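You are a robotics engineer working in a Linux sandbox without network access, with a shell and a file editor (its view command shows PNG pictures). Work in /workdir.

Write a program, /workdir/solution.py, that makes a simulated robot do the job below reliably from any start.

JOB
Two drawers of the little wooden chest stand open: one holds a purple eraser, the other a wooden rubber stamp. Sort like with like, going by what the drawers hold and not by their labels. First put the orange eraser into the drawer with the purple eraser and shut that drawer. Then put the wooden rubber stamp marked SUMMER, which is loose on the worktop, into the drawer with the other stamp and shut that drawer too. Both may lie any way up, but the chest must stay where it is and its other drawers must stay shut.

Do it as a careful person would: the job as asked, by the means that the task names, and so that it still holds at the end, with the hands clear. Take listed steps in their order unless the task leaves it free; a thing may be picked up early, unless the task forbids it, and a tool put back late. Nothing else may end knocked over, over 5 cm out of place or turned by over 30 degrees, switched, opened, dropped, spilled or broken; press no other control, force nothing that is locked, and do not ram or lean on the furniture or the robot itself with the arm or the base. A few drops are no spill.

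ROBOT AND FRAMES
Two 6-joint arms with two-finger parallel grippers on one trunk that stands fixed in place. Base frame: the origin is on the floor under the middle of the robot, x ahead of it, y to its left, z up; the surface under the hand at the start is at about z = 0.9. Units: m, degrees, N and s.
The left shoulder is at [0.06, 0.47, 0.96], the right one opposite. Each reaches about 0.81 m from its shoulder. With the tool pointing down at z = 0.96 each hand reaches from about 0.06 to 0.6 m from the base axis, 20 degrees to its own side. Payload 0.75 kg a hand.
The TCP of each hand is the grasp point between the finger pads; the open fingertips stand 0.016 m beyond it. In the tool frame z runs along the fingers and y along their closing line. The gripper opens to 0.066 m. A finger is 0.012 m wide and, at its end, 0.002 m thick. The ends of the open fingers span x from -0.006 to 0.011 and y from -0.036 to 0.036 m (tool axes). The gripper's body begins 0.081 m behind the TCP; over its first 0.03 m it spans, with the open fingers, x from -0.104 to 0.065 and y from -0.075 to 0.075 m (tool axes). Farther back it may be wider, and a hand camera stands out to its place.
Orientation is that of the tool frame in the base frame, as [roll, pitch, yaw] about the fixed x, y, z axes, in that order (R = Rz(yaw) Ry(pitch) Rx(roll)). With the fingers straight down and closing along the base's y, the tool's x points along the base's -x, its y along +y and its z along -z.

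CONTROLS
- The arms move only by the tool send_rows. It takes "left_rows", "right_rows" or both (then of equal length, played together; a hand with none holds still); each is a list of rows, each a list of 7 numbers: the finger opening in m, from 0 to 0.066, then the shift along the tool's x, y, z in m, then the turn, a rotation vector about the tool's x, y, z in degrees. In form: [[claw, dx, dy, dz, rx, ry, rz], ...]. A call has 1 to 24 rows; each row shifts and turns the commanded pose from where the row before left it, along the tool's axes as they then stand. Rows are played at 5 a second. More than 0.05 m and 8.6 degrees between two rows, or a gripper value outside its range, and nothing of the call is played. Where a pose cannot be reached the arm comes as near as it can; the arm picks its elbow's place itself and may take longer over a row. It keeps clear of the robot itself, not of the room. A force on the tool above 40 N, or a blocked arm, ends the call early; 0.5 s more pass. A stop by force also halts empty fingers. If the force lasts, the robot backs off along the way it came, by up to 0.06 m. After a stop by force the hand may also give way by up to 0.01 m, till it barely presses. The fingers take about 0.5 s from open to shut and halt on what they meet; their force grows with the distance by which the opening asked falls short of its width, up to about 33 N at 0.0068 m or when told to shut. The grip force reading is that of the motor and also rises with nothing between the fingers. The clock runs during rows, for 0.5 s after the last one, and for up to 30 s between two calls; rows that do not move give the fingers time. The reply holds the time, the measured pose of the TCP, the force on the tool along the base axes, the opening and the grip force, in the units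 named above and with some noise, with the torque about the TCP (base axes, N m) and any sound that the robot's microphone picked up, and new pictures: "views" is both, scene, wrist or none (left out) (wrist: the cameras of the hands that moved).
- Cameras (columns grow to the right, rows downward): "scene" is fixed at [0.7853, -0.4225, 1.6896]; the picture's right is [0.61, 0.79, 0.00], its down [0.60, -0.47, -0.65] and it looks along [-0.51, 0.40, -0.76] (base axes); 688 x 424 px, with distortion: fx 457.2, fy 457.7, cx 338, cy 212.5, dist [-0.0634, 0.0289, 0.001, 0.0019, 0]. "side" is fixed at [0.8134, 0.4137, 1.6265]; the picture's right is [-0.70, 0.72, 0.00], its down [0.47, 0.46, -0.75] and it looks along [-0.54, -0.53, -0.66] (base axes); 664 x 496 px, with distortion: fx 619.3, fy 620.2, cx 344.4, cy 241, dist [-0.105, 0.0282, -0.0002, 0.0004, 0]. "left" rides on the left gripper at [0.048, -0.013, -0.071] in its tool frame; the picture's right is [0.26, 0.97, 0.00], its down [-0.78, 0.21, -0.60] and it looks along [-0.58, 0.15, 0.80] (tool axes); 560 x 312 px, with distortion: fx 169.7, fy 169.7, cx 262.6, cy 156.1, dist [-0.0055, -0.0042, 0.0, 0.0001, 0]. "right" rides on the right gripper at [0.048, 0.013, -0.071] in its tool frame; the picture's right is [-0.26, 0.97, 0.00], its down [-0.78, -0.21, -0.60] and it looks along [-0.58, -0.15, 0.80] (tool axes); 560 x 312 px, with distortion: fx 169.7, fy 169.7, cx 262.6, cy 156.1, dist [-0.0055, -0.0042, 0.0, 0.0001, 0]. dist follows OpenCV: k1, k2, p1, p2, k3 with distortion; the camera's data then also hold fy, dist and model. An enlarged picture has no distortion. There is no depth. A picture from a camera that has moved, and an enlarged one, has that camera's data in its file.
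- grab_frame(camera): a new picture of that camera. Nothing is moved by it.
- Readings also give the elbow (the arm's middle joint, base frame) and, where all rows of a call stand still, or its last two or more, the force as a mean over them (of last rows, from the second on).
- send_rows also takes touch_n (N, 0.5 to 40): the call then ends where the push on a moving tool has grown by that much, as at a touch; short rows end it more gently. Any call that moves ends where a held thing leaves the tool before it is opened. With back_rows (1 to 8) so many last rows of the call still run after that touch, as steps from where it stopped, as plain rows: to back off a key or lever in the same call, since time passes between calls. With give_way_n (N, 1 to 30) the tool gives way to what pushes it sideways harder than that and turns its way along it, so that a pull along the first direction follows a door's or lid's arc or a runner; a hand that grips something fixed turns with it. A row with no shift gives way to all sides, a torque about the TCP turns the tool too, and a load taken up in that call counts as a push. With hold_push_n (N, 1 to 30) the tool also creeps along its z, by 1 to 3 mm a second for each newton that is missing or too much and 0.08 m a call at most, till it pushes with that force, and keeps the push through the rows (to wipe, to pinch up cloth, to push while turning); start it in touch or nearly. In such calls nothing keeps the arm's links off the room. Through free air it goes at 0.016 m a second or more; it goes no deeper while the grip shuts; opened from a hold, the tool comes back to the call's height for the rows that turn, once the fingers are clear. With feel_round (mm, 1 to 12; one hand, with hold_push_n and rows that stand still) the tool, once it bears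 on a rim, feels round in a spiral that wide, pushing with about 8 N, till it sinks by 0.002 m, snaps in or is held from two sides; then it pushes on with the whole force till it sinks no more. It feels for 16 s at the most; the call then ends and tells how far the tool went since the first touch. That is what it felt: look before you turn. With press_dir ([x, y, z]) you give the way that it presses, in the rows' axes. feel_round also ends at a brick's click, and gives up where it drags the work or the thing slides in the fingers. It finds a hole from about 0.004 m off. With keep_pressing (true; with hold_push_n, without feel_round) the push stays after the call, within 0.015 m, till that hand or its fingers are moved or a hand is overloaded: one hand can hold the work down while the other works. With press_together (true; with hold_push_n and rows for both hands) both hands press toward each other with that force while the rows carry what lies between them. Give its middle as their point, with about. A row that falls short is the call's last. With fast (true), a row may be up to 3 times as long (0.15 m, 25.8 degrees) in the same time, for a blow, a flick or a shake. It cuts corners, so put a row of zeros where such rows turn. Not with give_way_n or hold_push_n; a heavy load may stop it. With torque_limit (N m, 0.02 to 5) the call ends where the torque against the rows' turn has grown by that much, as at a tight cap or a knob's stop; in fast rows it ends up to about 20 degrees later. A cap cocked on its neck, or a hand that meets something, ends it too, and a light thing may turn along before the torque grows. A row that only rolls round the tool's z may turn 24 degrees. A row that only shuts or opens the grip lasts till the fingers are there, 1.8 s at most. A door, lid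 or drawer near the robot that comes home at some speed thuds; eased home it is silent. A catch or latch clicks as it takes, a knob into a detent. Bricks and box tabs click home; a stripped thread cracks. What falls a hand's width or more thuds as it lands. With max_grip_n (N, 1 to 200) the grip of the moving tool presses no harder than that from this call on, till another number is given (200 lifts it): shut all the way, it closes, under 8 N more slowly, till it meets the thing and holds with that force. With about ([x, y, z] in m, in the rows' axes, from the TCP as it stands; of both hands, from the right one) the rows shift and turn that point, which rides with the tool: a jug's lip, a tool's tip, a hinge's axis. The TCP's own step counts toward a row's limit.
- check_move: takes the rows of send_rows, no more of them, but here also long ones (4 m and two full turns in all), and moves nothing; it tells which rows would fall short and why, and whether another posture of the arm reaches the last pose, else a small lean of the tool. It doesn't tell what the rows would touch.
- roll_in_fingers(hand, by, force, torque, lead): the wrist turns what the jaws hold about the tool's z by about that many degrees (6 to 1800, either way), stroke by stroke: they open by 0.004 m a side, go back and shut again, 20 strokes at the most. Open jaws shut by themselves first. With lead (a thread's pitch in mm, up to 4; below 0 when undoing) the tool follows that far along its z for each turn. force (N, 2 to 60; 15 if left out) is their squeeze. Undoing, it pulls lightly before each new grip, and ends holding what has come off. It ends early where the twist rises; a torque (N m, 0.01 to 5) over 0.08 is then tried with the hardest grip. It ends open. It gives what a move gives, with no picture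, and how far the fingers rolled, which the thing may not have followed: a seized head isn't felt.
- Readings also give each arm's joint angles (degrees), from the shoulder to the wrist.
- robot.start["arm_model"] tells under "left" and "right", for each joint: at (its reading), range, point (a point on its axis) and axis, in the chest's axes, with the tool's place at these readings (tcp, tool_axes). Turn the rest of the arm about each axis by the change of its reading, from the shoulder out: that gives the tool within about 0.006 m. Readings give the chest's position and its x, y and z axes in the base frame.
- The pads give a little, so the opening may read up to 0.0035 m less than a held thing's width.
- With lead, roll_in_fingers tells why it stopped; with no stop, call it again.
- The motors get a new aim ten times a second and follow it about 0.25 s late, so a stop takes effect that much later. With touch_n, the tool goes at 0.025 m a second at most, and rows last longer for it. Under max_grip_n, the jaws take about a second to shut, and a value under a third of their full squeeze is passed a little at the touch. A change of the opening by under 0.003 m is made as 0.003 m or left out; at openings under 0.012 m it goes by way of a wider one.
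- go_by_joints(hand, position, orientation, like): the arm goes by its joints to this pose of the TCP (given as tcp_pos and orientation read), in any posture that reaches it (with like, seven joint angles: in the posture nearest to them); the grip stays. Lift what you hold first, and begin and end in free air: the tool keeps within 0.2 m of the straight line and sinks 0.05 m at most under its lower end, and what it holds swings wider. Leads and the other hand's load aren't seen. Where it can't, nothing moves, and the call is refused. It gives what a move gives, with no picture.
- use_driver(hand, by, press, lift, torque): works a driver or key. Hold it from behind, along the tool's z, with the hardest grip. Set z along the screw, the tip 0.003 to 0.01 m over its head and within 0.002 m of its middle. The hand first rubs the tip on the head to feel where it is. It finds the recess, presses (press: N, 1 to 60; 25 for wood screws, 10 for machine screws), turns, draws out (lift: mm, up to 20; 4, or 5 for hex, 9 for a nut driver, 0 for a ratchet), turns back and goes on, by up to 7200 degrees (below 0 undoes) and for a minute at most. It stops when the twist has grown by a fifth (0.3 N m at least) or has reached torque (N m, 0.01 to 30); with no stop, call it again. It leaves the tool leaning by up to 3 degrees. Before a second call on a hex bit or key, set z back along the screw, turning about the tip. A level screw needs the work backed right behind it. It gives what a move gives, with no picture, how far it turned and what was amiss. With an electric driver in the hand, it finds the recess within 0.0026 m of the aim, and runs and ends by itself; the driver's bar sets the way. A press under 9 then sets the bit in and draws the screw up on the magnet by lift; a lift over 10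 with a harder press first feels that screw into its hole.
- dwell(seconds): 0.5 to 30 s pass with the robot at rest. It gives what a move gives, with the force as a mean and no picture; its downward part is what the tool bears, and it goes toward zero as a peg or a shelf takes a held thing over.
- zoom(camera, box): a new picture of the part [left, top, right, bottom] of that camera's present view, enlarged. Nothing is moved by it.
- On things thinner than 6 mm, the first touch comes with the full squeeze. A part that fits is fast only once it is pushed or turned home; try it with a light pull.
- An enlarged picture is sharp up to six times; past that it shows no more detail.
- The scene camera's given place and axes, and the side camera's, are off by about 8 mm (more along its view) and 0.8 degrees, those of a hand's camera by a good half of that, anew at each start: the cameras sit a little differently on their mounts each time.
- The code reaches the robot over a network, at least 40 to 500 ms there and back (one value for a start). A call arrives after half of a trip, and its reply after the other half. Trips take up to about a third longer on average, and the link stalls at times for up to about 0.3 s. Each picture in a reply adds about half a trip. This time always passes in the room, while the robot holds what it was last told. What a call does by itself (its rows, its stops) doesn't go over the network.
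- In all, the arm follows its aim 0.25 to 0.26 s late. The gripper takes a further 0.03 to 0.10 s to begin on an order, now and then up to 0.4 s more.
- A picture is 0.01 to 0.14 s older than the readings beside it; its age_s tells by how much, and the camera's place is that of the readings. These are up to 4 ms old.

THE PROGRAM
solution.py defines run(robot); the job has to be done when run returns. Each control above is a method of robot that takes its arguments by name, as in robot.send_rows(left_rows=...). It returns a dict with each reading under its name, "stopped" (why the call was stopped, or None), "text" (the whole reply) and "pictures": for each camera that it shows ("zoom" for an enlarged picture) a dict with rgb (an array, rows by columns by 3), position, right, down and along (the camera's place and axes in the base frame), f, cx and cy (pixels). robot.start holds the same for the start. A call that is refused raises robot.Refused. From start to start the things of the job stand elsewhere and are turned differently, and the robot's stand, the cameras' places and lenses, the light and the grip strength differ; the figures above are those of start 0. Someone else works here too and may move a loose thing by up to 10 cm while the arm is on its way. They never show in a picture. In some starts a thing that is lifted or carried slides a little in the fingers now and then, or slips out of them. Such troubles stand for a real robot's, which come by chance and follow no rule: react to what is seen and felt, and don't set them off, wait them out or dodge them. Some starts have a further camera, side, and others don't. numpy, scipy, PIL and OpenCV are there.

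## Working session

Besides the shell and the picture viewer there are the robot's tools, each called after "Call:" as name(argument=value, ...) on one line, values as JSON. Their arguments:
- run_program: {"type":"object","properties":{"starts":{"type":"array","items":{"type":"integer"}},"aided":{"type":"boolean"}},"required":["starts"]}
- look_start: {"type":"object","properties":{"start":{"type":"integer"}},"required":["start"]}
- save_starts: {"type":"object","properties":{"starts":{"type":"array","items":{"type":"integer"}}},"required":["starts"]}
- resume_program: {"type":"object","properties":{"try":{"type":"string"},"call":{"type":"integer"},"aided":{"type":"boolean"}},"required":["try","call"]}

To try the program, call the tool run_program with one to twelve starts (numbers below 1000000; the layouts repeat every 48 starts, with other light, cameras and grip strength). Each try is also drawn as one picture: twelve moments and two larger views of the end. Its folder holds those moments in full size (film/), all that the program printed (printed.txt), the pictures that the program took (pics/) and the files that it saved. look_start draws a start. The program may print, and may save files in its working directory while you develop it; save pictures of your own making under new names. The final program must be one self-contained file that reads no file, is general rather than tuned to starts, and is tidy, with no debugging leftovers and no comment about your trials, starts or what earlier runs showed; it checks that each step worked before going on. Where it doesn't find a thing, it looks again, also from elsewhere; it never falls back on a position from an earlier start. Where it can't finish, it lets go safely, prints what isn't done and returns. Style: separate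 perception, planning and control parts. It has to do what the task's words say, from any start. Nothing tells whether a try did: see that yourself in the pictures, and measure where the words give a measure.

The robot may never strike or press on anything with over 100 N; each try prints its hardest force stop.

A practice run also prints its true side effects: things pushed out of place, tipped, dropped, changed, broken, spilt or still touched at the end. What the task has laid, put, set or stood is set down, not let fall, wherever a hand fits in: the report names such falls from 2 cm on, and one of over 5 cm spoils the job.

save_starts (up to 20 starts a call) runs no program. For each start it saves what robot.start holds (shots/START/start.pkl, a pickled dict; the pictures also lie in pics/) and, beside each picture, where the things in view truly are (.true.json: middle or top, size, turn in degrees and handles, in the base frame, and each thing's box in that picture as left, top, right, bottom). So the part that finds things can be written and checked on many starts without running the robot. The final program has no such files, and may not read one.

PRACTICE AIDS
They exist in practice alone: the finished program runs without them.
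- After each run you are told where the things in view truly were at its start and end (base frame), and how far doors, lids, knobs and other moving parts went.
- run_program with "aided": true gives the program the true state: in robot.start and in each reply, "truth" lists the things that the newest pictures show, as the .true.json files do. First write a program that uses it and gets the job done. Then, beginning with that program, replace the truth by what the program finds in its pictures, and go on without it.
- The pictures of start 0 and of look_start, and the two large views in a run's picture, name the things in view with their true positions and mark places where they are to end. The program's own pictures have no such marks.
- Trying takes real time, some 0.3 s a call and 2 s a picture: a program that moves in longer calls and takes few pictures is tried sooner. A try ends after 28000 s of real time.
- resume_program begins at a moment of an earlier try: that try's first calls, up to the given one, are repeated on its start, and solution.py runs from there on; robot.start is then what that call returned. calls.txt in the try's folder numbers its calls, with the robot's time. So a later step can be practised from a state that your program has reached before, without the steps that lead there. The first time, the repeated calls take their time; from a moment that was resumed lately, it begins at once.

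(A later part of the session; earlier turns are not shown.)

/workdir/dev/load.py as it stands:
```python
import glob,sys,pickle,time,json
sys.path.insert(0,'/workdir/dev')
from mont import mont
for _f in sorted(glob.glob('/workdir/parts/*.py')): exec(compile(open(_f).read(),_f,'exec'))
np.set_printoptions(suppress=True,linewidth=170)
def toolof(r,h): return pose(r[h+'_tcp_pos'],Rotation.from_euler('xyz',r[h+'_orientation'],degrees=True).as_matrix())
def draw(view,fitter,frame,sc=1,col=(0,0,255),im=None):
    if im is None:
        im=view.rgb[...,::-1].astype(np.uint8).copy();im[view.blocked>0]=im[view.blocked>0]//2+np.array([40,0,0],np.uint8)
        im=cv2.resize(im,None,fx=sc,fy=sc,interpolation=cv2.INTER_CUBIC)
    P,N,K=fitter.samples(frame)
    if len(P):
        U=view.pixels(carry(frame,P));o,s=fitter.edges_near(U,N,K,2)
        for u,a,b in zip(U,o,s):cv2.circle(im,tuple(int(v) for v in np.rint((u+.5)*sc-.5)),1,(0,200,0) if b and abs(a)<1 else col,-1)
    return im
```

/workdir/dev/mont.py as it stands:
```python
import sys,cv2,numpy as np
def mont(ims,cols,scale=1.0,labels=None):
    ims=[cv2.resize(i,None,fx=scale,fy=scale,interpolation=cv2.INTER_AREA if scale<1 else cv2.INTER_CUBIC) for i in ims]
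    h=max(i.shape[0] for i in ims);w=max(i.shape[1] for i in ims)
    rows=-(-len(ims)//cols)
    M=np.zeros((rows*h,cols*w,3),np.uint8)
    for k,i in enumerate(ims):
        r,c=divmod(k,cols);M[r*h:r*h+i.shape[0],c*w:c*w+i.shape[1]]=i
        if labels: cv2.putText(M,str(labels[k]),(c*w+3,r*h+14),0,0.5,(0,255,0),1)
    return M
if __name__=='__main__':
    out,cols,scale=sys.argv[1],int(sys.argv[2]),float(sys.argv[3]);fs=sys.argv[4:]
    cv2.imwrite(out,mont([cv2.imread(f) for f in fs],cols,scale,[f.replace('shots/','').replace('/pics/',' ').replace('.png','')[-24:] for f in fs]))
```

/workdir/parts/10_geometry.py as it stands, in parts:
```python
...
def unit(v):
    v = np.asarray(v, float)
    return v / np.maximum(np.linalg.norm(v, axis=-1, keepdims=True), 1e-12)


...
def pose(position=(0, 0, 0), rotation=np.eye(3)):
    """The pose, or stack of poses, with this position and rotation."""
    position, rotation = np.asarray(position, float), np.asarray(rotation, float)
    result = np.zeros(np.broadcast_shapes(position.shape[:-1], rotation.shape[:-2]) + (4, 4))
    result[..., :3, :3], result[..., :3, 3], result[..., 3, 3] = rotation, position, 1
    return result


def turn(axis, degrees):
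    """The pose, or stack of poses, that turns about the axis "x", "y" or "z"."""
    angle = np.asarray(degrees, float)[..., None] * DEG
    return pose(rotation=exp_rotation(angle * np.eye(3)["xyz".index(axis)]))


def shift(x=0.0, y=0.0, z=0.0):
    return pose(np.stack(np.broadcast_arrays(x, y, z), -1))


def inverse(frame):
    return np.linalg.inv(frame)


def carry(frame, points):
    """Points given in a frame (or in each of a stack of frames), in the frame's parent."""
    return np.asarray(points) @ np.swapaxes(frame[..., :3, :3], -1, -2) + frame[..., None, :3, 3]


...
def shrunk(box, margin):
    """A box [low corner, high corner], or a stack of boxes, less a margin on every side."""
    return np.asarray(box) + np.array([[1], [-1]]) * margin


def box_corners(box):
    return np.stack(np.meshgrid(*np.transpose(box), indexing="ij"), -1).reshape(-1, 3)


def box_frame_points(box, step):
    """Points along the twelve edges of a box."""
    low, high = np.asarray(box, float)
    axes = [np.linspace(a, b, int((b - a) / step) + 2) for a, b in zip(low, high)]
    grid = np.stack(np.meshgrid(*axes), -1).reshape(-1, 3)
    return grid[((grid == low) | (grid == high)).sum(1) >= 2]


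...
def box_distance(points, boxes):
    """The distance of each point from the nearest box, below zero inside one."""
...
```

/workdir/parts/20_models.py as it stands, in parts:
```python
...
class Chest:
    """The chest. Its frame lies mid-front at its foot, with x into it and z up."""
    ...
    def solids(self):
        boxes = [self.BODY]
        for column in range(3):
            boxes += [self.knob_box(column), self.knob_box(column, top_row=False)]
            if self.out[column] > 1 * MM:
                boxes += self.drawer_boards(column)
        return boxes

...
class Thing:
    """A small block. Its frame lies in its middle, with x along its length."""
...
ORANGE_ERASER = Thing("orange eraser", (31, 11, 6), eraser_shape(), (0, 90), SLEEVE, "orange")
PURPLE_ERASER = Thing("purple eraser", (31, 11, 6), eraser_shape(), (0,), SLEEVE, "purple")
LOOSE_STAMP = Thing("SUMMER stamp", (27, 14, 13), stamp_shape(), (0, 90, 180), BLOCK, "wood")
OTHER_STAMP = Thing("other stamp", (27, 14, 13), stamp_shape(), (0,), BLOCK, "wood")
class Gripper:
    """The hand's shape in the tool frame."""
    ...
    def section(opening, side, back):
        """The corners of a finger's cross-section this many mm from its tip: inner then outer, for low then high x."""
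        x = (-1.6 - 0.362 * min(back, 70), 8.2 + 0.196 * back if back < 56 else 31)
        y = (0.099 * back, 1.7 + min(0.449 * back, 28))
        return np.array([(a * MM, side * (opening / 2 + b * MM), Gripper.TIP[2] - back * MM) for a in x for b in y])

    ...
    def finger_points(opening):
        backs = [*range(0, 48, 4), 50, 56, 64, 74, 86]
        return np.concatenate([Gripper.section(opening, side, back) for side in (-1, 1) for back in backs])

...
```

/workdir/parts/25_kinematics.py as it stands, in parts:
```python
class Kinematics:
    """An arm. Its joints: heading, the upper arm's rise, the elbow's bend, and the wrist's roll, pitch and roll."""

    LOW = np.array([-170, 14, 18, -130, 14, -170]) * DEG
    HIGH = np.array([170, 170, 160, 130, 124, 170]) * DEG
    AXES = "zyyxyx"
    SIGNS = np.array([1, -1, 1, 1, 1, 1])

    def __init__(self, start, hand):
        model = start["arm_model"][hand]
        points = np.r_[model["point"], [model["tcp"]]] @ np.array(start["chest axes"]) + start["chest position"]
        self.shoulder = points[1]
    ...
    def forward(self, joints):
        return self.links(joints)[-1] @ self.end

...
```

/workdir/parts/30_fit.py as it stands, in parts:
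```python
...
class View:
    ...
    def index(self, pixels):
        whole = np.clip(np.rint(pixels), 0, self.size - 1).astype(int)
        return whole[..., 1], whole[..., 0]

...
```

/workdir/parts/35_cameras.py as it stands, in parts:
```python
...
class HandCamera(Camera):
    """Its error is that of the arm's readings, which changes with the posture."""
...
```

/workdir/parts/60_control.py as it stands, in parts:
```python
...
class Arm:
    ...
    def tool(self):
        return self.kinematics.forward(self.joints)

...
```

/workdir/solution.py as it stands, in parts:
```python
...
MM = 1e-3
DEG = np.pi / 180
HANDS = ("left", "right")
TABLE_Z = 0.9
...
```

```bash
cd /workdir
cat > parts/50_planning.py <<'E'
# =============================================================================
# Planning. Scores are in mm of clearance, less penalties.
# =============================================================================

DOWN = turn("y", 180)


def maximise(score, bounds, samples=3000, rounds=14):
    """The best score within the bounds, and its parameters. score takes a stack of parameter rows."""
    rng = np.random.default_rng(0)
    low, high = np.transpose(bounds)
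    x = rng.random((samples, len(low)))
    values = score(low + x * (high - low))
    for k, reach in enumerate(np.geomspace(0.12, 0.008, rounds)):
        count, leaders = max(1, 16 >> (k * 5 // rounds)), []
        for i in np.argsort(-values):
            if all(np.abs(x[i] - x[j]).max() > 1.5 * reach for j in leaders):
                leaders.append(i)
                if len(leaders) == count:
                    break
        near = np.repeat(x[leaders], samples // 10 // count, 0)
        near = np.clip(near + reach * rng.normal(size=near.shape) * (rng.random(near.shape) < 0.6), 0, 1)
        x, values = np.r_[x[leaders], near], np.r_[values[leaders], score(low + near * (high - low))]
    return values.max(), low + x[values.argmax()] * (high - low)


def shortfall(value, wanted):
    return np.maximum(wanted - value, 0)


def strain(kinematics, tools):
    """A penalty for poses near the joints' limits, and a large one beyond them."""
    room = kinematics.room(kinematics.inverse(tools))
    return 0.12 * shortfall(room, 15) + 3 * shortfall(room, 1)


def where_reachable(strains, function, *stacks):
    """The function of those rows of the stacks whose strain is bearable, less the strain."""
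    values, fair = np.full(len(strains), -30.0), strains < 25
    if fair.any():
        values[fair] = np.maximum(function(*(stack[fair] for stack in stacks)), -30)
    return values - strains


def backed(tools, distance):
    return tools @ shift(z=-distance)


class Room:
    """What the hand has to keep clear of: the worktop, the chest and the things whose places are known."""

    BODY_POINTS = np.concatenate([box_frame_points(box, 0.014) for box in Gripper.BODY])

    def __init__(self, chest=None, things=()):
        self.parts = [(frame, [(-thing.half, thing.half)]) for thing, frame in things]
        if chest is not None:
            self.parts.append((chest.frame, chest.solids()))

    def distance(self, frames, points):
        """For each pose, the least distance in mm of these points from anything but the worktop."""
        least = np.full(len(frames), 50 * MM)
        for frame, boxes in self.parts:
            local = carry(inverse(frame) @ frames, points).astype(np.float32)
            low, high = local.min(1) - 0.02, local.max(1) + 0.02
            for box in np.asarray(boxes):
                near = np.all((low < box[1]) & (high > box[0]), 1)
                if near.any():
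                    least[near] = np.minimum(least[near], box_distance(local[near], [box]).min(1))
        return least / MM

    def height(self, frames, points):
        return (carry(frames, points)[..., 2].min(1) - TABLE_Z) / MM

    def hand(self, tools, opening):
        """The hand's clearance in each pose. Its body needs more than the fingers, which may near the worktop."""
        body = np.minimum(self.distance(tools, self.BODY_POINTS), self.height(tools, self.BODY_POINTS))
        for frame, boxes in self.parts:
            corners = carry(inverse(tools) @ frame, np.concatenate([box_corners(box) for box in boxes]))
            body = np.minimum(body, box_distance(corners, Gripper.BODY).min(1) / MM)
        return np.minimum(body - 5, self.distance(tools, Gripper.finger_points(opening)))

    def travel(self, tools, opening, load):
        """The least clearance on a way through free air. load: points that ride with the tool."""
        points = np.r_[Gripper.finger_points(opening), load]
        return min(self.hand(tools, opening).min(), self.distance(tools, points).min(), self.height(tools, points).min())


def plan_route(kinematics, room, start, goal, opening, load):
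    """Joint positions that lead to the goal through free air, over the obstacles if need be; or None."""
    def clearance(path):
        joints = np.concatenate([np.linspace(a, b, 30) for a, b in zip(path, path[1:])])
        return room.travel(kinematics.forward(joints), opening, load)

    wanted = min(20, room.travel(kinematics.forward(np.array([start, goal])), opening, load) - 1)
    rise = np.eye(6)[1] * DEG
    paths = [[start, goal]] + [[start, start + a * rise, goal + b * rise, goal]
                               for a, b in ((0, 6), (6, 0), (6, 6), (12, 6), (6, 12), (14, 14), (26, 26))]
    for least in (wanted, min(wanted, 4)):
        for path in paths:
            if clearance(path) >= least:
                return path[1:]
    return None


def plan_look(kinematics, room, target, distance, lean, azimuth):
    """A pose of the open hand that points at the target from about this distance, lean and side; and its score."""
    def tools(x):
        return backed(pose(target) @ turn("z", x[:, 0]) @ turn("y", -x[:, 1]) @ turn("z", x[:, 2]) @ DOWN, x[:, 3])

    def score(x):
        fit = -0.1 * np.abs(x[:, 0] - azimuth) - 0.15 * np.abs(x[:, 1] - lean) - 0.02 * np.abs(x[:, 2])
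        clear = where_reachable(strain(kinematics, tools(x)), lambda t: np.minimum(room.hand(t, Gripper.OPEN), 20), tools(x))
        return clear - 20 + fit - 40 * np.abs(x[:, 3] - distance)

    bounds = [(azimuth - 50, azimuth + 50), (lean - 20, lean + 20), (-180, 180), (0.7 * distance, 1.2 * distance)]
    value, x = maximise(score, bounds, 600, 8)
    return value, tools(x[None])[0]


class Grasp:
    """How to take a thing that lies upright with these half sizes: across its width, with the hand leaning along it."""

    STAND_OFF, SPARE, RELEASE = 0.085, 18 * MM, 4 * MM

    def __init__(self, half):
        self.half, self.width = half, 2 * half[1]
        self.opening = min(self.width + self.SPARE, Gripper.OPEN)
        self.bounds = [(-58, 58), (8 * MM - half[0], half[0] - 8 * MM)]
        self.points = box_frame_points([-half, half], 6 * MM)

    def tools(self, x):
        """The tool in the thing's frame, for rows of lean and place along the thing."""
        height = np.maximum(2 * self.half[2] - 11 * MM, (3 + 5 * np.abs(np.sin(x[:, 0] * DEG))) * MM)
        return shift(x[:, 1], 0, height - self.half[2]) @ turn("y", x[:, 0]) @ DOWN @ pose(-Gripper.TIP)

    def cost(self, x):
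        return 0.008 * np.abs(x[:, 0]) + 0.04 * np.abs(x[:, 1]) / MM

    def ways_out(self, room, frames, tools):
        """The clearance of a thing drawn back along the hand, or more flatly; and these two directions."""
        ways = [-tools[:, :3, 2], unit(-tools[:, :3, 2] * [1, 1, 0.2])]
        clearances = [np.min([room.distance(pose(way * d) @ frames, self.points) for d in (0.015, 0.035, 0.06)], 0)
                      for way in ways]
        return np.array(clearances) - [[0], [1]], np.array(ways)

    def on_level(self, kinematics, room, frames, tools):
        """The score, at most zero, of taking the thing from these poses or setting it down there."""
        def clear(frames, tools):
            hand = np.minimum(room.hand(tools, self.opening), room.hand(backed(tools, 0.03), self.opening))
            return -shortfall(np.minimum(hand, self.ways_out(room, frames, tools)[0].max(0)), 7)

        strains = 0.5 * (strain(kinematics, tools) + strain(kinematics, backed(tools, self.STAND_OFF)))
        return where_reachable(strains, clear, frames, tools)

    def either_way(self, kinematics, room, frames, tools):
        """The score of the better of the two ways round, and for each the turn of the thing's frame that it means."""
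        flips = turn("z", [0, 180])
        scores = [self.on_level(kinematics, room, frames @ flip, frames @ flip @ tools) for flip in flips]
        return np.max(scores, 0), flips[np.argmax(scores, 0)]


class Berth:
    """The free room in an open drawer, for a thing with these half sizes."""

    GAP, HEADROOM = 4 * MM, 8 * MM

    def __init__(self, chest, column, resident, half):
        self.chest, self.half = chest, half
        self.core = box_frame_points(shrunk([-half, half], Thing.ROUNDING), 5 * MM)
        self.resident_front, self.resident_top = resident[:, 0].min(), resident[:, 2].max()
        may_overlap = self.resident_top + 2 * half[2] < Chest.CEILING - 4 * MM
        y, inner = Chest.COLUMNS[column], Chest.HALF - Chest.WALL
        self.low = np.array([Chest.WALL - chest.out[column], y - inner])
        self.high = np.array([0 if may_overlap else min(self.resident_front, 0), y + inner])
        self.bounds = [*((self.low + self.high)[:, None] / 2 + [-8 * MM, 8 * MM]), (-200, 200), (-22, 22), (-22, 22)]

    def poses(self, x):
        """The thing's pose at release in the chest's frame, for rows of x, y, heading, pitch and roll."""
        frames = shift(x[:, 0], x[:, 1]) @ turn("z", x[:, 2]) @ turn("y", x[:, 3]) @ turn("x", x[:, 4])
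        points = carry(frames, self.core)
        over = (points[..., 0] > self.resident_front - 2 * Thing.ROUNDING) & (self.high[0] > self.resident_front)
        frames[:, 2, 3] = (np.where(over, self.resident_top, Chest.FLOOR) - points[..., 2]).max(1) + Thing.ROUNDING + self.GAP
        return frames

    def margin(self, frames):
        """How far the thing stays from the walls on its way down to each pose in the chest's frame, in mm."""
        flat = carry(frames, self.core)[..., :2]
        return (np.minimum(flat - self.low, self.high - flat).min((1, 2)) - Thing.ROUNDING) / MM

    def rise(self, frames):
        """How far the thing has to rise from each pose in the chest's frame to clear the chest."""
        return Chest.BODY[1, 2] + self.HEADROOM + Thing.ROUNDING - carry(frames, self.core)[..., 2].min(1)

    def score(self, kinematics, room, x, grips):
        """The score of letting go at these rows (see poses), with the tool at grips in the thing's frame."""
        def clear(frames, tools):
            both = np.array([self.margin(frames), room.hand(tools, 2 * self.half[1] + Grasp.RELEASE)])
            return np.minimum(both.min(0), 7) + 0.1 * (np.minimum(both.max(0), 10) - 10)

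        frames = self.poses(x)
        tools = self.chest.frame @ frames @ grips
        strains = 0.5 * (strain(kinematics, tools) + strain(kinematics, shift(z=self.rise(frames)) @ tools))
        drop = (frames[:, 2, 3] - Chest.FLOOR - self.half[2]) / MM
        tilt = np.abs(x[:, 3:]).sum(1)
        return where_reachable(strains, clear, frames, tools) - 0.3 * shortfall(13, drop) - 0.015 * tilt


def plan_stowing(kinematics, room, grasp, berth, frame):
    """The best grasp that puts a thing from this pose (None: from any) into the drawer: score and grasp's row."""
    def score(x):
        grips = grasp.tools(x)
        values = berth.score(kinematics, room, x[:, 2:], grips) - grasp.cost(x)
        if frame is not None:
            fair, taking = values > -15, np.full(len(x), -30.0)
            frames = np.broadcast_to(frame, grips.shape)
            taking[fair] = np.maximum(grasp.either_way(kinematics, room, frames[fair], grips[fair])[0], -30)
            values += taking
        return values

    value, x = maximise(score, grasp.bounds + berth.bounds, 6000, 18)
    return value, x[:2]


def plan_release(kinematics, room, berth, grip, about=None):
    """The best place in the drawer for a thing held like this, perhaps with a heading about this one: score and row."""
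    bounds = list(berth.bounds)
    if about is not None:
        bounds[2] = (about - 15, about + 15)
    return maximise(lambda x: berth.score(kinematics, room, x, grip), bounds, 2000, 14)


def plan_staging(kinematics, room, chest, grasp, grips, bounds, more):
    """A pose on the free worktop before the chest to set a thing down in: score, pose and the grasp's row.

    grips gives the tool in the thing's frame for rows within the bounds; more scores the rows and poses further.
    """
    def poses(x):
        return chest.frame @ shift(x[:, -3], x[:, -2], grasp.half[2]) @ turn("z", x[:, -1])

    def score(x):
        frames = poses(x)
        setting = grasp.on_level(kinematics, room, frames, frames @ grips(x))
        return setting + more(x, frames) - shortfall(room.distance(frames, grasp.points), 45) - 5 * np.abs(x[:, -2])

    near = max(-0.24, 0.32 - chest.frame[0, 3])
    value, x = maximise(score, bounds + [(near, near + 0.11), (-0.2, 0.2), (-180, 180)], 2000, 10)
    return value, poses(x[None])[0], x[:-3]


def plan_push(kinematics, room_at, chest, column):
    """The score and the pose in which the shut fingers touch the drawer's front, beside its knob, once it is home."""
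    tips = np.concatenate([Gripper.section(0, side, 0) for side in (-1, 1)])
    out = chest.out[column]

    def tools(x):
        frames = turn("z", x[:, 0]) @ turn("y", -x[:, 1]) @ turn("z", x[:, 2]) @ DOWN @ pose(-Gripper.TIP)
        return shift(-carry(frames, tips)[..., 0].max(1), Chest.COLUMNS[column] + x[:, 3], Chest.KNOB_Z + 7 * MM) @ frames

    def score(x):
        home, first = (chest.frame @ shift(-d - 6 * MM) @ tools(x) for d in (0, out))
        strains = 0.5 * (strain(kinematics, home) + strain(kinematics, chest.frame @ shift(-out - 0.03) @ tools(x)))
        clear = where_reachable(strains, lambda a, b: np.minimum(room_at(0).hand(a, 0), room_at(out).hand(b, 0)), home, first)
        return clear - 0.02 * np.abs(x[:, 0]) - 0.03 * np.abs(x[:, 1] - 55) - 0.15 * np.abs(np.abs(x[:, 3]) / MM - 22)

    value, x = maximise(score, [(-45, 45), (38, 75), (-180, 180), (-26 * MM, 26 * MM)], 1500, 10)
    return value, tools(x[None])[0]


E
cat > dev/t3.py <<'E'
exec(open('/workdir/dev/load.py').read())
def truth(s):
    T={}
    for c in('scene','side','left','right'):
        for t in json.load(open(f'shots/{s}/pics/000_{c}.true.json'))['things']:
            if 'centre' in t and not(t['name']=='eraser' and t['centre'][2]>.93):T[t['name']]=t
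    return T
for s in [int(a) for a in sys.argv[1:]] or range(48):
    st=pickle.load(open(f'shots/{s}/start.pkl','rb'));T=truth(s);g=T['gems drawer']['centre'];ch=Chest(shift(g[0]+.027,g[1],.9),[.075,.075,0])
    K={h:Kinematics(st,h) for h in HANDS};line=f'{s:2d} {g[0]+.027:.3f} {g[1]:5.2f}';t0=time.time()
    F={n:pose(T[n]['centre'])@turn('z',T[n]['yaw']) for n in('eraser','summer stamp')}
    for col,th,n,res in((0,ORANGE_ERASER,'eraser',PURPLE_ERASER),(1,LOOSE_STAMP,'summer stamp',OTHER_STAMP)):
        rf=shift(-.005,Chest.COLUMNS[col],.058+res.half[2])@turn('z',90)
        things=[(res,ch.frame@rf)]+([(LOOSE_STAMP,F['summer stamp'])] if col==0 else [])
        room=Room(ch,things);gr=Grasp(th.half);be=Berth(ch,col,carry(rf,res.corners),th.half)
        P={h:plan_stowing(K[h],room,gr,be,F[n]) for h in HANDS};h=max(P,key=lambda h:P[h][0]);v,x=P[h]
        G=gr.tools(x[None])[0];v2,y=plan_release(K[h],room,be,G);fr=be.poses(y[None])
        line+=f' | {h[0]} {v:5.1f} g{x[0]:4.0f}{x[1]*1e3:4.0f} rel {v2:4.1f} ypr{y[2]:5.0f}{y[3]:4.0f}{y[4]:4.0f} m {be.margin(fr)[0]:.1f} h {room.hand(ch.frame@fr@G,gr.width+.004)[0]:.1f} b{K[h].inverse(ch.frame@fr[0]@G)[2]/DEG:3.0f}'
        if v<2:
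            I={h:plan_stowing(K[h],room,gr,be,None)[0] for h in HANDS};line+=f' ideal l{I["left"]:.1f} r{I["right"]:.1f}'
        def room_at(o):
            out=list(ch.out);out[col]=o;return Room(Chest(ch.frame,out))
        line+=' push '+'/'.join(f'{plan_push(K[h],room_at,ch,col)[0]:.1f}' for h in HANDS)
        ch.out[col]=0
    print(line,f'{time.time()-t0:.0f}s',flush=True)
E
(OMP_NUM_THREADS=1 python dev/t3.py $(seq 0 2 47) > /tmp/o1.txt 2>&1 &  OMP_NUM_THREADS=1 timeout 560 python dev/t3.py $(seq 1 2 47) > /tmp/o2.txt 2>&1; wait); sort -n /tmp/o1.txt /tmp/o2.txt
```

```text
 0 0.545  0.05 | r   4.2 g -15  16 rel  5.0 ypr   39 -20  -3 m 6.1 h 6.2 b 44 push 5.7/6.0 | l   2.3 g -19   8 rel  2.7 ypr  -90 -22   1 m 3.7 h 3.7 b 44 push 6.0/5.9 13s
 1 0.545 -0.05 | r   2.7 g -37  -4 rel  3.1 ypr    0   2  -1 m 4.9 h 4.9 b 64 push -1.4/6.0 | l  -1.4 g -38   1 rel -1.3 ypr  -86 -13   8 m 3.2 h -0.3 b 43 ideal l-1.0 r2.2 push 5.9/6.0 14s
 2 0.545  0.00 | r   3.8 g -11  12 rel  5.2 ypr   39 -18  -3 m 5.9 h 5.9 b 49 push 3.2/6.0 | l   1.6 g -28  14 rel  2.4 ypr  -91 -21   3 m 3.7 h 3.7 b 39 ideal l1.6 r1.6 push 6.0/6.0 16s
 3 0.595  0.10 | l   0.1 g -45   3 rel  0.5 ypr  -12   3  -2 m 3.5 h 3.5 b 31 ideal l-0.7 r-1.2 push 5.8/5.8 | l   1.9 g -28  13 rel  1.6 ypr  -84 -18  -2 m 2.8 h 2.8 b 41 ideal l1.9 r-2.3 push 6.0/4.9 15s
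 4 0.545  0.05 | r   4.2 g -15  17 rel  5.0 ypr   39 -21  -2 m 6.1 h 6.4 b 44 push 5.7/6.0 | l   2.3 g -21   7 rel  2.7 ypr  -89 -22  -2 m 3.7 h 3.7 b 44 push 6.0/5.9 10s
 5 0.545 -0.05 | r   4.6 g -10   6 rel  4.9 ypr   40  -9  -4 m 5.6 h 5.7 b 51 push -1.4/6.0 | r   0.8 g -54 -10 rel  2.8 ypr   89  19  -4 m 3.8 h 3.8 b 45 ideal l-1.4 r2.2 push 5.9/6.0 13s
 6 0.545 -0.05 | r   4.9 g   2   6 rel  5.1 ypr   39 -18  -1 m 5.8 h 6.0 b 45 push -1.4/6.0 | l  -0.3 g -38  19 rel  0.7 ypr  -80 -21  -5 m 2.2 h 2.2 b 38 ideal l-1.4 r2.2 push 5.9/6.0 15s
 7 0.545 -0.05 | r   4.3 g  -5   0 rel  4.2 ypr  179  20  -4 m 5.4 h 5.4 b 45 push -1.4/6.0 | l  -1.4 g -31   0 rel -1.4 ypr  -85 -17  11 m 2.5 h -0.2 b 44 ideal l-1.0 r2.2 push 5.9/6.0 12s
 8 0.545  0.05 | r   3.5 g -24  16 rel  4.4 ypr   40 -10  -3 m 5.4 h 5.1 b 42 push 5.7/6.0 | l   2.2 g -18   8 rel  2.7 ypr  -90 -22   1 m 3.7 h 3.8 b 43 push 6.0/5.9 12s
 9 0.545 -0.05 | r   4.8 g  -3   8 rel  5.1 ypr   39 -18  -2 m 5.8 h 5.9 b 51 push -1.4/6.0 | r   1.8 g -47 -11 rel  2.5 ypr   89  16  -5 m 3.9 h 3.9 b 40 ideal l-1.3 r2.3 push 5.9/6.0 15s
10 0.545 -0.05 | r   3.4 g -28  -0 rel  3.7 ypr    0  -0  -0 m 5.0 h 5.9 b 56 push -1.4/6.0 | l  -1.4 g -31  -0 rel -1.2 ypr  -75 -16   7 m 1.8 h -0.0 b 43 ideal l-1.4 r2.3 push 5.9/6.0 15s
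11 0.545  0.05 | r   4.2 g -15  16 rel  5.0 ypr   39 -20  -3 m 6.1 h 6.2 b 44 push 5.7/6.0 | l   2.3 g -20   7 rel  2.6 ypr  -89 -22  -2 m 3.6 h 3.7 b 43 push 6.0/5.9 15s
12 0.545  0.00 | r   4.2 g -18   9 rel  4.8 ypr   39  -7  -4 m 5.6 h 5.6 b 44 push 2.9/6.0 | l   1.6 g -28  14 rel  2.4 ypr  -91 -21   3 m 3.7 h 3.7 b 39 ideal l1.6 r1.6 push 6.0/6.0 10s
13 0.545 -0.05 | r   4.9 g   2   7 rel  5.2 ypr   39 -18  -1 m 5.9 h 6.0 b 45 push -1.4/6.0 | l  -1.5 g -29   0 rel -1.2 ypr  -78 -16  11 m 2.0 h -0.0 b 43 ideal l-1.2 r2.2 push 5.9/6.0 14s
14 0.545  0.15 | r  -1.3 g -40   3 rel -0.7 ypr   33 -17   0 m 3.3 h 0.2 b 46 ideal l4.6 r-1.1 push 6.0/5.7 | l   3.0 g  -3   3 rel  3.1 ypr  -91 -15   2 m 4.0 h 4.0 b 46 push 6.0/4.7 14s
15 0.545  0.55 | l   5.1 g  13   0 rel  5.2 ypr  -39 -19   1 m 5.9 h 6.1 b 72 push 5.6/-390.4 | l   4.3 g   4   0 rel  4.4 ypr   89  -5  11 m 5.1 h 5.1 b 54 push 5.8/-513.8 14s
16 0.545 -0.10 | r   4.9 g   1   0 rel  4.9 ypr   39 -10  -3 m 5.5 h 5.5 b 47 push -6.7/6.0 | r   2.4 g  33  11 rel  3.1 ypr  -92 -14   7 m 4.1 h 4.0 b 45 push 5.5/6.0 12s
17 0.595 -0.05 | r   4.6 g -10  13 rel  5.2 ypr   39 -18  -2 m 5.9 h 6.1 b 45 push -4.2/6.0 | l  -2.2 g -34  -4 rel -1.8 ypr  -72 -13  22 m 0.7 h -0.3 b 42 ideal l-1.8 r0.2 push 5.6/6.0 12s
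18 0.545 -0.05 | r   4.7 g  -7   4 rel  4.9 ypr   40  -9  -4 m 5.6 h 5.6 b 46 push -1.4/6.0 | r  -0.1 g -54 -19 rel  2.3 ypr   88  22  -2 m 3.5 h 3.5 b 42 ideal l-1.4 r2.3 push 5.9/6.0 16s
19 0.545 -0.10 | r   4.5 g -11   0 rel  4.2 ypr  177  16 -10 m 5.0 h 6.3 b 49 push -6.7/6.0 | r  -9.5 g   9   0 rel  2.7 ypr  -91  22  -3 m 3.7 h 3.7 b 44 ideal l-1.6 r2.6 push 5.5/6.0 15s
20 0.545  0.05 | r   4.2 g -14  15 rel  4.9 ypr   38 -21  -3 m 6.1 h 6.5 b 44 push 5.7/6.0 | l   2.2 g -18   8 rel  2.7 ypr  -90 -22   1 m 3.7 h 3.8 b 43 push 6.0/5.9 11s
21 0.545  0.05 | r   4.2 g -15  17 rel  5.0 ypr   39 -21  -2 m 6.1 h 6.3 b 44 push 5.7/6.0 | l   2.1 g  19 -12 rel  2.7 ypr   90  22   0 m 3.7 h 3.8 b 44 push 6.0/5.9 13s
22 0.545 -0.05 | r   4.9 g   1   8 rel  5.2 ypr   39 -19  -0 m 5.9 h 6.0 b 47 push -1.4/6.0 | l  -1.4 g -41  -1 rel -0.9 ypr  -94 -13  17 m 1.6 h 0.3 b 48 ideal l-1.4 r2.2 push 5.9/6.0 14s
23 0.545 -0.05 | r   4.2 g   2   0 rel  4.0 ypr -181  12  -5 m 4.8 h 4.9 b 45 push -1.4/6.0 | l  -0.9 g -31  14 rel  0.1 ypr  -80 -22  -1 m 2.1 h 2.1 b 33 ideal l-1.2 r2.2 push 5.9/6.0 13s
24 0.545  0.15 | l   3.4 g -26  -0 rel  3.6 ypr   -0  -3  -2 m 4.8 h 4.9 b 43 push 6.0/5.7 | l   3.0 g  -8   0 rel  3.1 ypr  -89 -15  -4 m 4.0 h 4.0 b 45 push 6.0/4.7 12s
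25 0.545  0.05 | r   4.2 g -15  17 rel  5.0 ypr   39 -21  -2 m 6.1 h 6.3 b 44 push 5.7/6.0 | l   2.1 g  20 -10 rel  2.6 ypr   91  22   2 m 3.6 h 3.7 b 43 push 6.0/5.9 15s
26 0.545 -0.05 | r   4.2 g   1   0 rel  4.3 ypr   -2 -17   6 m 5.1 h 5.3 b 46 push -1.4/6.0 | l  -1.5 g -31   0 rel -1.3 ypr  -67 -17  -3 m 0.5 h -0.1 b 43 ideal l-1.0 r2.2 push 5.9/6.0 12s
27 0.545  0.05 | r   4.2 g -15  16 rel  5.0 ypr   39 -20  -3 m 6.1 h 6.1 b 44 push 5.7/6.0 | l   2.1 g  20  -9 rel  2.7 ypr   91  22   2 m 3.7 h 3.8 b 43 push 6.0/5.9 12s
28 0.595 -0.05 | r   4.5 g -10  12 rel  5.2 ypr   39 -18  -2 m 5.9 h 6.1 b 45 push -5.3/6.0 | l  -1.7 g -51  -1 rel -1.4 ypr  -90 -11  19 m 3.7 h -0.3 b 41 ideal l-1.8 r-1.2 push 5.6/6.0 12s
29 0.545  0.15 | r  -1.2 g -34  -1 rel -1.1 ypr   34 -16   8 m 4.1 h -0.2 b 45 ideal l4.6 r-1.1 push 6.0/5.7 | l   3.0 g -11   0 rel  3.1 ypr  -88 -14  -6 m 4.0 h 4.0 b 45 push 6.0/4.7 13s
30 0.545  0.05 | r   4.2 g -15  16 rel  5.0 ypr   39 -20  -3 m 6.1 h 6.2 b 44 push 5.7/6.0 | l   2.2 g -19   9 rel  2.7 ypr  -91 -22   2 m 3.7 h 4.0 b 45 push 6.0/5.9 13s
31 0.545 -0.05 | r   4.6 g -10   6 rel  4.9 ypr   40  -9  -4 m 5.6 h 5.7 b 51 push -1.4/6.0 | l  -1.4 g -30   0 rel -1.2 ypr  -77 -15  11 m 2.0 h 0.0 b 43 ideal l-1.4 r2.2 push 5.9/6.0 13s
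32 0.545  0.15 | l   4.6 g -11  13 rel  5.2 ypr  -39 -18   2 m 5.9 h 5.9 b 47 push 6.0/5.7 | l   0.3 g   5 -11 rel  3.3 ypr   90  13  -1 m 4.1 h 4.3 b 46 ideal l2.9 r-2.8 push 6.0/4.7 17s
33 0.545 -0.05 | r   4.6 g -12   7 rel  4.9 ypr   39  -9  -4 m 5.6 h 5.6 b 53 push -1.4/6.0 | l  -1.5 g -31   0 rel -1.3 ypr  -80 -17   8 m 1.6 h -0.1 b 43 ideal l-1.2 r2.2 push 5.9/6.0 14s
34 0.545 -0.10 | r   4.8 g  -9  -3 rel  5.0 ypr  141  18  -4 m 5.9 h 5.9 b 45 push -6.6/6.0 | l  -2.0 g  46   2 rel -1.3 ypr   94  10 -15 m 3.5 h -0.3 b 42 ideal l-1.6 r2.6 push 5.5/6.0 14s
35 0.595  0.10 | r  -1.3 g  32   6 rel -0.9 ypr  200  17  -3 m 3.7 h 0.1 b 43 ideal l-0.5 r-0.9 push 5.8/5.8 | l   0.6 g -22   1 rel  0.9 ypr  -83 -22  -2 m 2.5 h 2.0 b 43 ideal l1.9 r-2.3 push 6.0/4.9 13s
36 0.595 -0.05 | r   3.4 g -27  -0 rel  3.6 ypr   -0  -2  -0 m 4.9 h 5.1 b 42 push -4.2/6.0 | r   0.2 g -33  14 rel  1.0 ypr   80 -22   3 m 2.2 h 2.3 b 42 ideal l-1.7 r0.2 push 5.6/6.0 12s
37 0.545 -0.05 | r   4.3 g  -5  -0 rel  4.2 ypr  178  19  -5 m 5.2 h 5.4 b 45 push -1.4/6.0 | r   2.2 g -20  10 rel  2.7 ypr   91 -21  -3 m 3.7 h 3.8 b 45 push 5.9/6.0 14s
38 0.545 -0.05 | r   4.1 g  -9  -0 rel  4.1 ypr    0  -9   0 m 4.7 h 5.5 b 44 push -1.4/6.0 | l  -1.4 g -34   1 rel -1.3 ypr  -66 -15  -6 m 0.8 h -0.1 b 43 ideal l-1.4 r2.2 push 5.9/6.0 14s
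39 0.545 -0.05 | r   4.3 g  -5  -0 rel  4.2 ypr  180  21  -1 m 5.5 h 5.5 b 45 push -1.4/6.0 | l  -1.4 g -36   1 rel -1.3 ypr  -73 -16  -3 m 1.4 h -0.2 b 44 ideal l-1.4 r2.2 push 5.9/6.0 14s
40 0.545 -0.05 | r   4.6 g -10   6 rel  4.9 ypr   40  -9  -4 m 5.6 h 5.7 b 51 push -1.4/6.0 | l  -1.4 g -41  -1 rel -0.9 ypr  -94 -13  17 m 1.6 h 0.3 b 48 ideal l-1.4 r2.2 push 5.9/6.0 14s
41 0.545  0.15 | l   1.7 g -40  16 rel  3.5 ypr  -38   4   3 m 5.6 h 5.7 b 58 ideal l4.6 r-1.1 push 6.0/5.7 | l   2.8 g  24  12 rel  3.4 ypr   91 -12  -6 m 4.2 h 4.2 b 49 push 6.0/4.7 14s
42 0.545  0.05 | r   4.2 g -15  16 rel  4.9 ypr   39 -20  -3 m 6.0 h 6.1 b 44 push 5.7/6.0 | l   2.2 g -20  11 rel  2.8 ypr  -92 -19   5 m 3.8 h 3.9 b 45 push 6.0/5.9 14s
43 0.595 -0.10 | r   4.6 g  -8   7 rel  4.9 ypr   40 -12  -3 m 5.5 h 5.7 b 45 push -66.5/6.0 | r   1.1 g -51  -7 rel  1.8 ypr   89  18  -8 m 3.5 h 3.6 b 37 ideal l-2.2 r1.9 push 4.9/6.0 13s
44 0.545 -0.05 | r   4.3 g  -3  -2 rel  4.2 ypr -182  17  -7 m 5.0 h 5.4 b 45 push -1.4/6.0 | r   1.8 g -54 -10 rel  2.8 ypr   89  19  -3 m 3.8 h 3.8 b 44 ideal l-1.4 r2.2 push 5.9/6.0 19s
45 0.545 -0.05 | r   2.6 g -38  -2 rel  3.0 ypr   -0   2  -0 m 4.8 h 4.8 b 65 push -1.4/6.0 | l  -1.4 g -37   0 rel -1.2 ypr  -95 -16  13 m 0.5 h 0.2 b 43 ideal l-1.4 r2.2 push 5.9/6.0 14s
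46 0.545 -0.05 | r   4.3 g  -4  -0 rel  4.3 ypr  180  22   0 m 5.6 h 5.5 b 45 push -1.4/6.0 | l  -1.4 g -36   0 rel -1.2 ypr  -82 -13   7 m 2.6 h -0.2 b 43 ideal l-1.4 r2.2 push 5.9/6.0 14s
47 0.545 -0.05 | r   4.3 g  -5  -1 rel  4.3 ypr  180  21  -1 m 5.5 h 5.6 b 45 push -1.4/6.0 | l  -1.4 g -38   1 rel -1.3 ypr  -86 -13   8 m 3.2 h -0.3 b 43 ideal l-1.3 r2.2 push 5.9/6.0 16s
```

```bash
cd /workdir; python - <<'E'
p='parts/50_planning.py';s=open(p).read()
s=s.replace('''(-200, 200), (-22, 22), (-22, 22)]''','''(-200, 200), (-22, 22), (-22, 22),
                       (self.GAP, 16 * MM)]''')
s=s.replace("for rows of x, y, heading, pitch and roll.","for rows of x, y, heading, pitch, roll and gap below.").replace("+ Thing.ROUNDING + self.GAP","+ Thing.ROUNDING + x[:, 5]")
s=s.replace('''    def rise(self, frames):''','''    def finger_margin(self, tools):
        """How far the opened fingers stay inside the drawer or above its rim, in mm."""
        points = carry(inverse(self.chest.frame) @ tools, Gripper.finger_points(self.release))
        inside = np.minimum(points[..., :2] - self.low, [0, self.high[1]] - points[..., :2]).min(-1)
        above = points[..., 2] - Chest.RIM
        return np.where((inside > 0) & (above > 0), np.hypot(inside, above), np.maximum(inside, above)).min(1) / MM

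    def rise(self, frames):''')
s=s.replace('''        self.chest, self.half = chest, half
''','''        self.chest, self.half, self.release = chest, half, 2 * half[1] + 4 * MM
''').replace("STAND_OFF, SPARE, RELEASE = 0.085, 18 * MM, 4 * MM","STAND_OFF, SPARE = 0.085, 18 * MM")
i=s.index('        def clear(frames, tools):\n            both');j=s.index('def plan_stowing')
s=s[:i]+'''        def clear(frames, tools):
            both = np.array([self.margin(frames), self.finger_margin(tools)])
            fair = both.min(0) > 0
            if fair.any():
                both[1, fair] = np.minimum(both[1, fair], room.hand(tools[fair], self.release))
            return np.minimum(both.min(0), 7) + 0.1 * (np.minimum(both.max(0), 10) - 10) - shortfall(both.min(0), 2)

        frames = self.poses(x)
        tools = self.chest.frame @ frames @ grips
        strains = 0.5 * (strain(kinematics, tools) + strain(kinematics, shift(z=self.rise(frames)) @ tools))
        drop = (frames[:, 2, 3] - Chest.FLOOR - self.half[2]) / MM
        cost = 0.1 * shortfall(9, drop) + 0.5 * shortfall(14, drop) + 0.015 * np.abs(x[:, 3:5]).sum(1)
        return where_reachable(strains, clear, frames, tools) - cost


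'''+s[j:]
s=s.replace("0.12 * shortfall(room, 15)","0.15 * shortfall(room, 14)").replace("2 * self.half[2] - 11 * MM","2 * self.half[2] - 10 * MM")
open(p,'w').write(s)
p='parts/25_kinematics.py';s=open(p).read()
s=s.replace("[-170, 14, 18, -130, 14, -170]","[-170, 14, 13, -130, 14, -170]")
open(p,'w').write(s)
p='dev/t3.py';s=open(p).read()
s=s.replace("""b{K[h]""","""d{(fr[0,2,3]-.058-th.half[2])*1e3:3.0f} b{K[h]""").replace("        line+=' push '","        if 0:line+=' push '").replace("if v<2:","if v<2.5:")
open(p,'w').write(s)
E
(OMP_NUM_THREADS=1 python dev/t3.py 0 1 2 3 7 10 14 16 17 19 22 > /tmp/o1.txt 2>&1 &  OMP_NUM_THREADS=1 timeout 560 python dev/t3.py 26 28 29 32 34 35 36 40 43 45 > /tmp/o2.txt 2>&1; wait); sort -n /tmp/o1.txt /tmp/o2.txt
```

```text
 0 0.545  0.05 | r   3.9 g -16  14 rel  4.6 ypr   39 -17  -3 m 5.8 h 5.9 d 14 b 40 | l   3.4 g -37  -2 rel  3.3 ypr  -97   2   4 m 4.4 h 4.4 d 13 b 38 13s
 1 0.545 -0.05 | r   1.6 g -36  -4 rel  1.4 ypr   89  20  -4 m 2.3 h 9.0 d 14 b 42 ideal l-10.2 r4.7 | l  -0.3 g -40  17 rel  0.7 ypr  -80 -15  -1 m 2.4 h 2.4 d 14 b 35 ideal l-0.2 r3.4 13s
 2 0.545  0.00 | r   4.4 g  -3  11 rel  4.9 ypr   39 -20  -1 m 6.0 h 6.6 d 14 b 41 | l   1.6 g -41   1 rel  1.8 ypr  -90  -2  -2 m 5.5 h 4.8 d 16 b 30 ideal l1.7 r1.9 17s
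 3 0.595  0.10 | r   0.1 g -30  23 rel  1.3 ypr   40 -20  -1 m 5.8 h 5.7 d 18 b 31 ideal l2.5 r0.4 | l   2.2 g -29   8 rel  2.7 ypr  -91 -12   4 m 4.2 h 4.1 d 14 b 38 ideal l2.3 r-7.9 14s
 7 0.545 -0.05 | r   4.7 g   6   5 rel  4.9 ypr   39 -20  -0 m 6.1 h 6.4 d 14 b 41 | l  -0.3 g -37  17 rel  0.7 ypr  -83 -18   0 m 2.5 h 2.5 d 14 b 34 ideal l-0.2 r3.4 11s
10 0.545 -0.05 | r   2.8 g -26  -3 rel  3.1 ypr   -0  -3  -1 m 4.8 h 4.8 d 15 b 58 | l  -0.4 g -32  17 rel  0.4 ypr  -86 -22   2 m 2.7 h 2.7 d 14 b 32 ideal l-0.2 r3.3 12s
14 0.545  0.15 | r  -1.0 g -33  23 rel  0.2 ypr   40 -19  -0 m 5.7 h 5.7 d 20 b 30 ideal l4.4 r-0.5 | l   5.0 g  13   0 rel  5.1 ypr   90   0   0 m 6.0 h 6.0 d 14 b 40 14s
16 0.545 -0.10 | r   4.6 g -10  -5 rel  4.9 ypr  141  20  -3 m 6.0 h 6.6 d 14 b 42 | r   4.3 g  25   2 rel  4.5 ypr  -89  -1  -2 m 5.7 h 5.6 d 14 b 38 10s
17 0.595 -0.05 | r   4.4 g  -6  11 rel  4.8 ypr   38 -20  -2 m 5.9 h 6.6 d 14 b 41 | l  -3.0 g -36  17 rel -2.0 ypr  -62 -22  -3 m 1.2 h 1.2 d 15 b 34 ideal l-2.7 r0.8 10s
19 0.545 -0.10 | r   4.7 g  10   0 rel  4.8 ypr   39 -20  -2 m 6.0 h 6.1 d 14 b 48 | r  -7.7 g   9   2 rel  3.5 ypr  -90   3   6 m 5.5 h 5.5 d 14 b 32 ideal l-3.1 r4.4 11s
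22 0.545 -0.05 | r   4.7 g   6   4 rel  4.9 ypr   39 -20  -2 m 6.0 h 6.5 d 14 b 41 | l  -0.2 g -35  15 rel  0.6 ypr  -82 -21  -0 m 2.3 h 2.3 d 14 b 36 ideal l-0.2 r3.4 12s
26 0.545 -0.05 | r   4.7 g   6   3 rel  4.8 ypr   39 -20  -3 m 6.0 h 6.5 d 14 b 41 | l  -0.5 g -35   9 rel  0.0 ypr  -83 -17  -1 m 2.6 h 2.6 d 14 b 30 ideal l-0.2 r3.2 12s
28 0.595 -0.05 | r   4.4 g  -5  10 rel  4.8 ypr   38 -20  -3 m 6.0 h 6.3 d 14 b 41 | l  -2.9 g -40  18 rel -1.9 ypr  -64 -16  -2 m 1.3 h 1.3 d 14 b 30 ideal l-3.3 r0.9 10s
29 0.545  0.15 | r  -0.6 g -32  23 rel  0.5 ypr   40 -20  -0 m 5.6 h 5.6 d 19 b 31 ideal l4.4 r-0.3 | l   4.8 g  20   0 rel  5.0 ypr   90   0   6 m 6.0 h 5.9 d 14 b 39 11s
32 0.545  0.15 | l   4.3 g  -8  11 rel  4.8 ypr  -39 -20   3 m 6.0 h 6.5 d 14 b 47 | l   1.8 g   5 -11 rel  4.5 ypr   90   2  -6 m 5.6 h 5.6 d 13 b 39 ideal l5.0 r-8.5 16s
34 0.545 -0.10 | r   4.7 g  10   0 rel  4.8 ypr   39 -18  -2 m 5.9 h 6.0 d 13 b 46 | l  -2.9 g -41  19 rel -2.1 ypr  -66 -16  -2 m 1.4 h 1.4 d 15 b 29 ideal l-3.0 r4.4 12s
35 0.595  0.10 | r  -0.1 g -31  23 rel  1.1 ypr   39 -21  -0 m 5.9 h 5.9 d 19 b 33 ideal l2.3 r0.5 | l   2.3 g -39   0 rel  2.6 ypr  -88  -0  -1 m 5.4 h 4.3 d 14 b 33 ideal l2.2 r-7.9 10s
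36 0.595 -0.05 | r   2.8 g -26  -0 rel  3.0 ypr   -0  -3  -1 m 4.8 h 4.9 d 15 b 42 | r   0.8 g -28   7 rel  1.2 ypr   91 -21  -3 m 3.6 h 3.6 d 14 b 31 ideal l-2.7 r0.9 9s
40 0.545 -0.05 | r   4.7 g   6   4 rel  4.8 ypr   39 -20  -2 m 6.0 h 6.4 d 14 b 41 | l  -0.2 g -35  15 rel  0.6 ypr  -82 -21  -0 m 2.3 h 2.3 d 14 b 36 ideal l-0.2 r3.4 12s
43 0.595 -0.10 | r   4.6 g   1   6 rel  4.8 ypr   39 -19  -3 m 6.0 h 6.0 d 14 b 41 | r   2.2 g -43  -7 rel  2.7 ypr   89   4  -0 m 5.1 h 4.5 d 15 b 34 ideal l-7.8 r2.1 11s
45 0.545 -0.05 | r   1.0 g -42  -0 rel  1.3 ypr   90  20   1 m 2.4 h 7.5 d 14 b 41 ideal l-10.5 r4.7 | l  -1.1 g -48  -0 rel -0.9 ypr  -81   0  -2 m 2.7 h 2.6 d 16 b 29 ideal l-0.4 r3.4 11s
```

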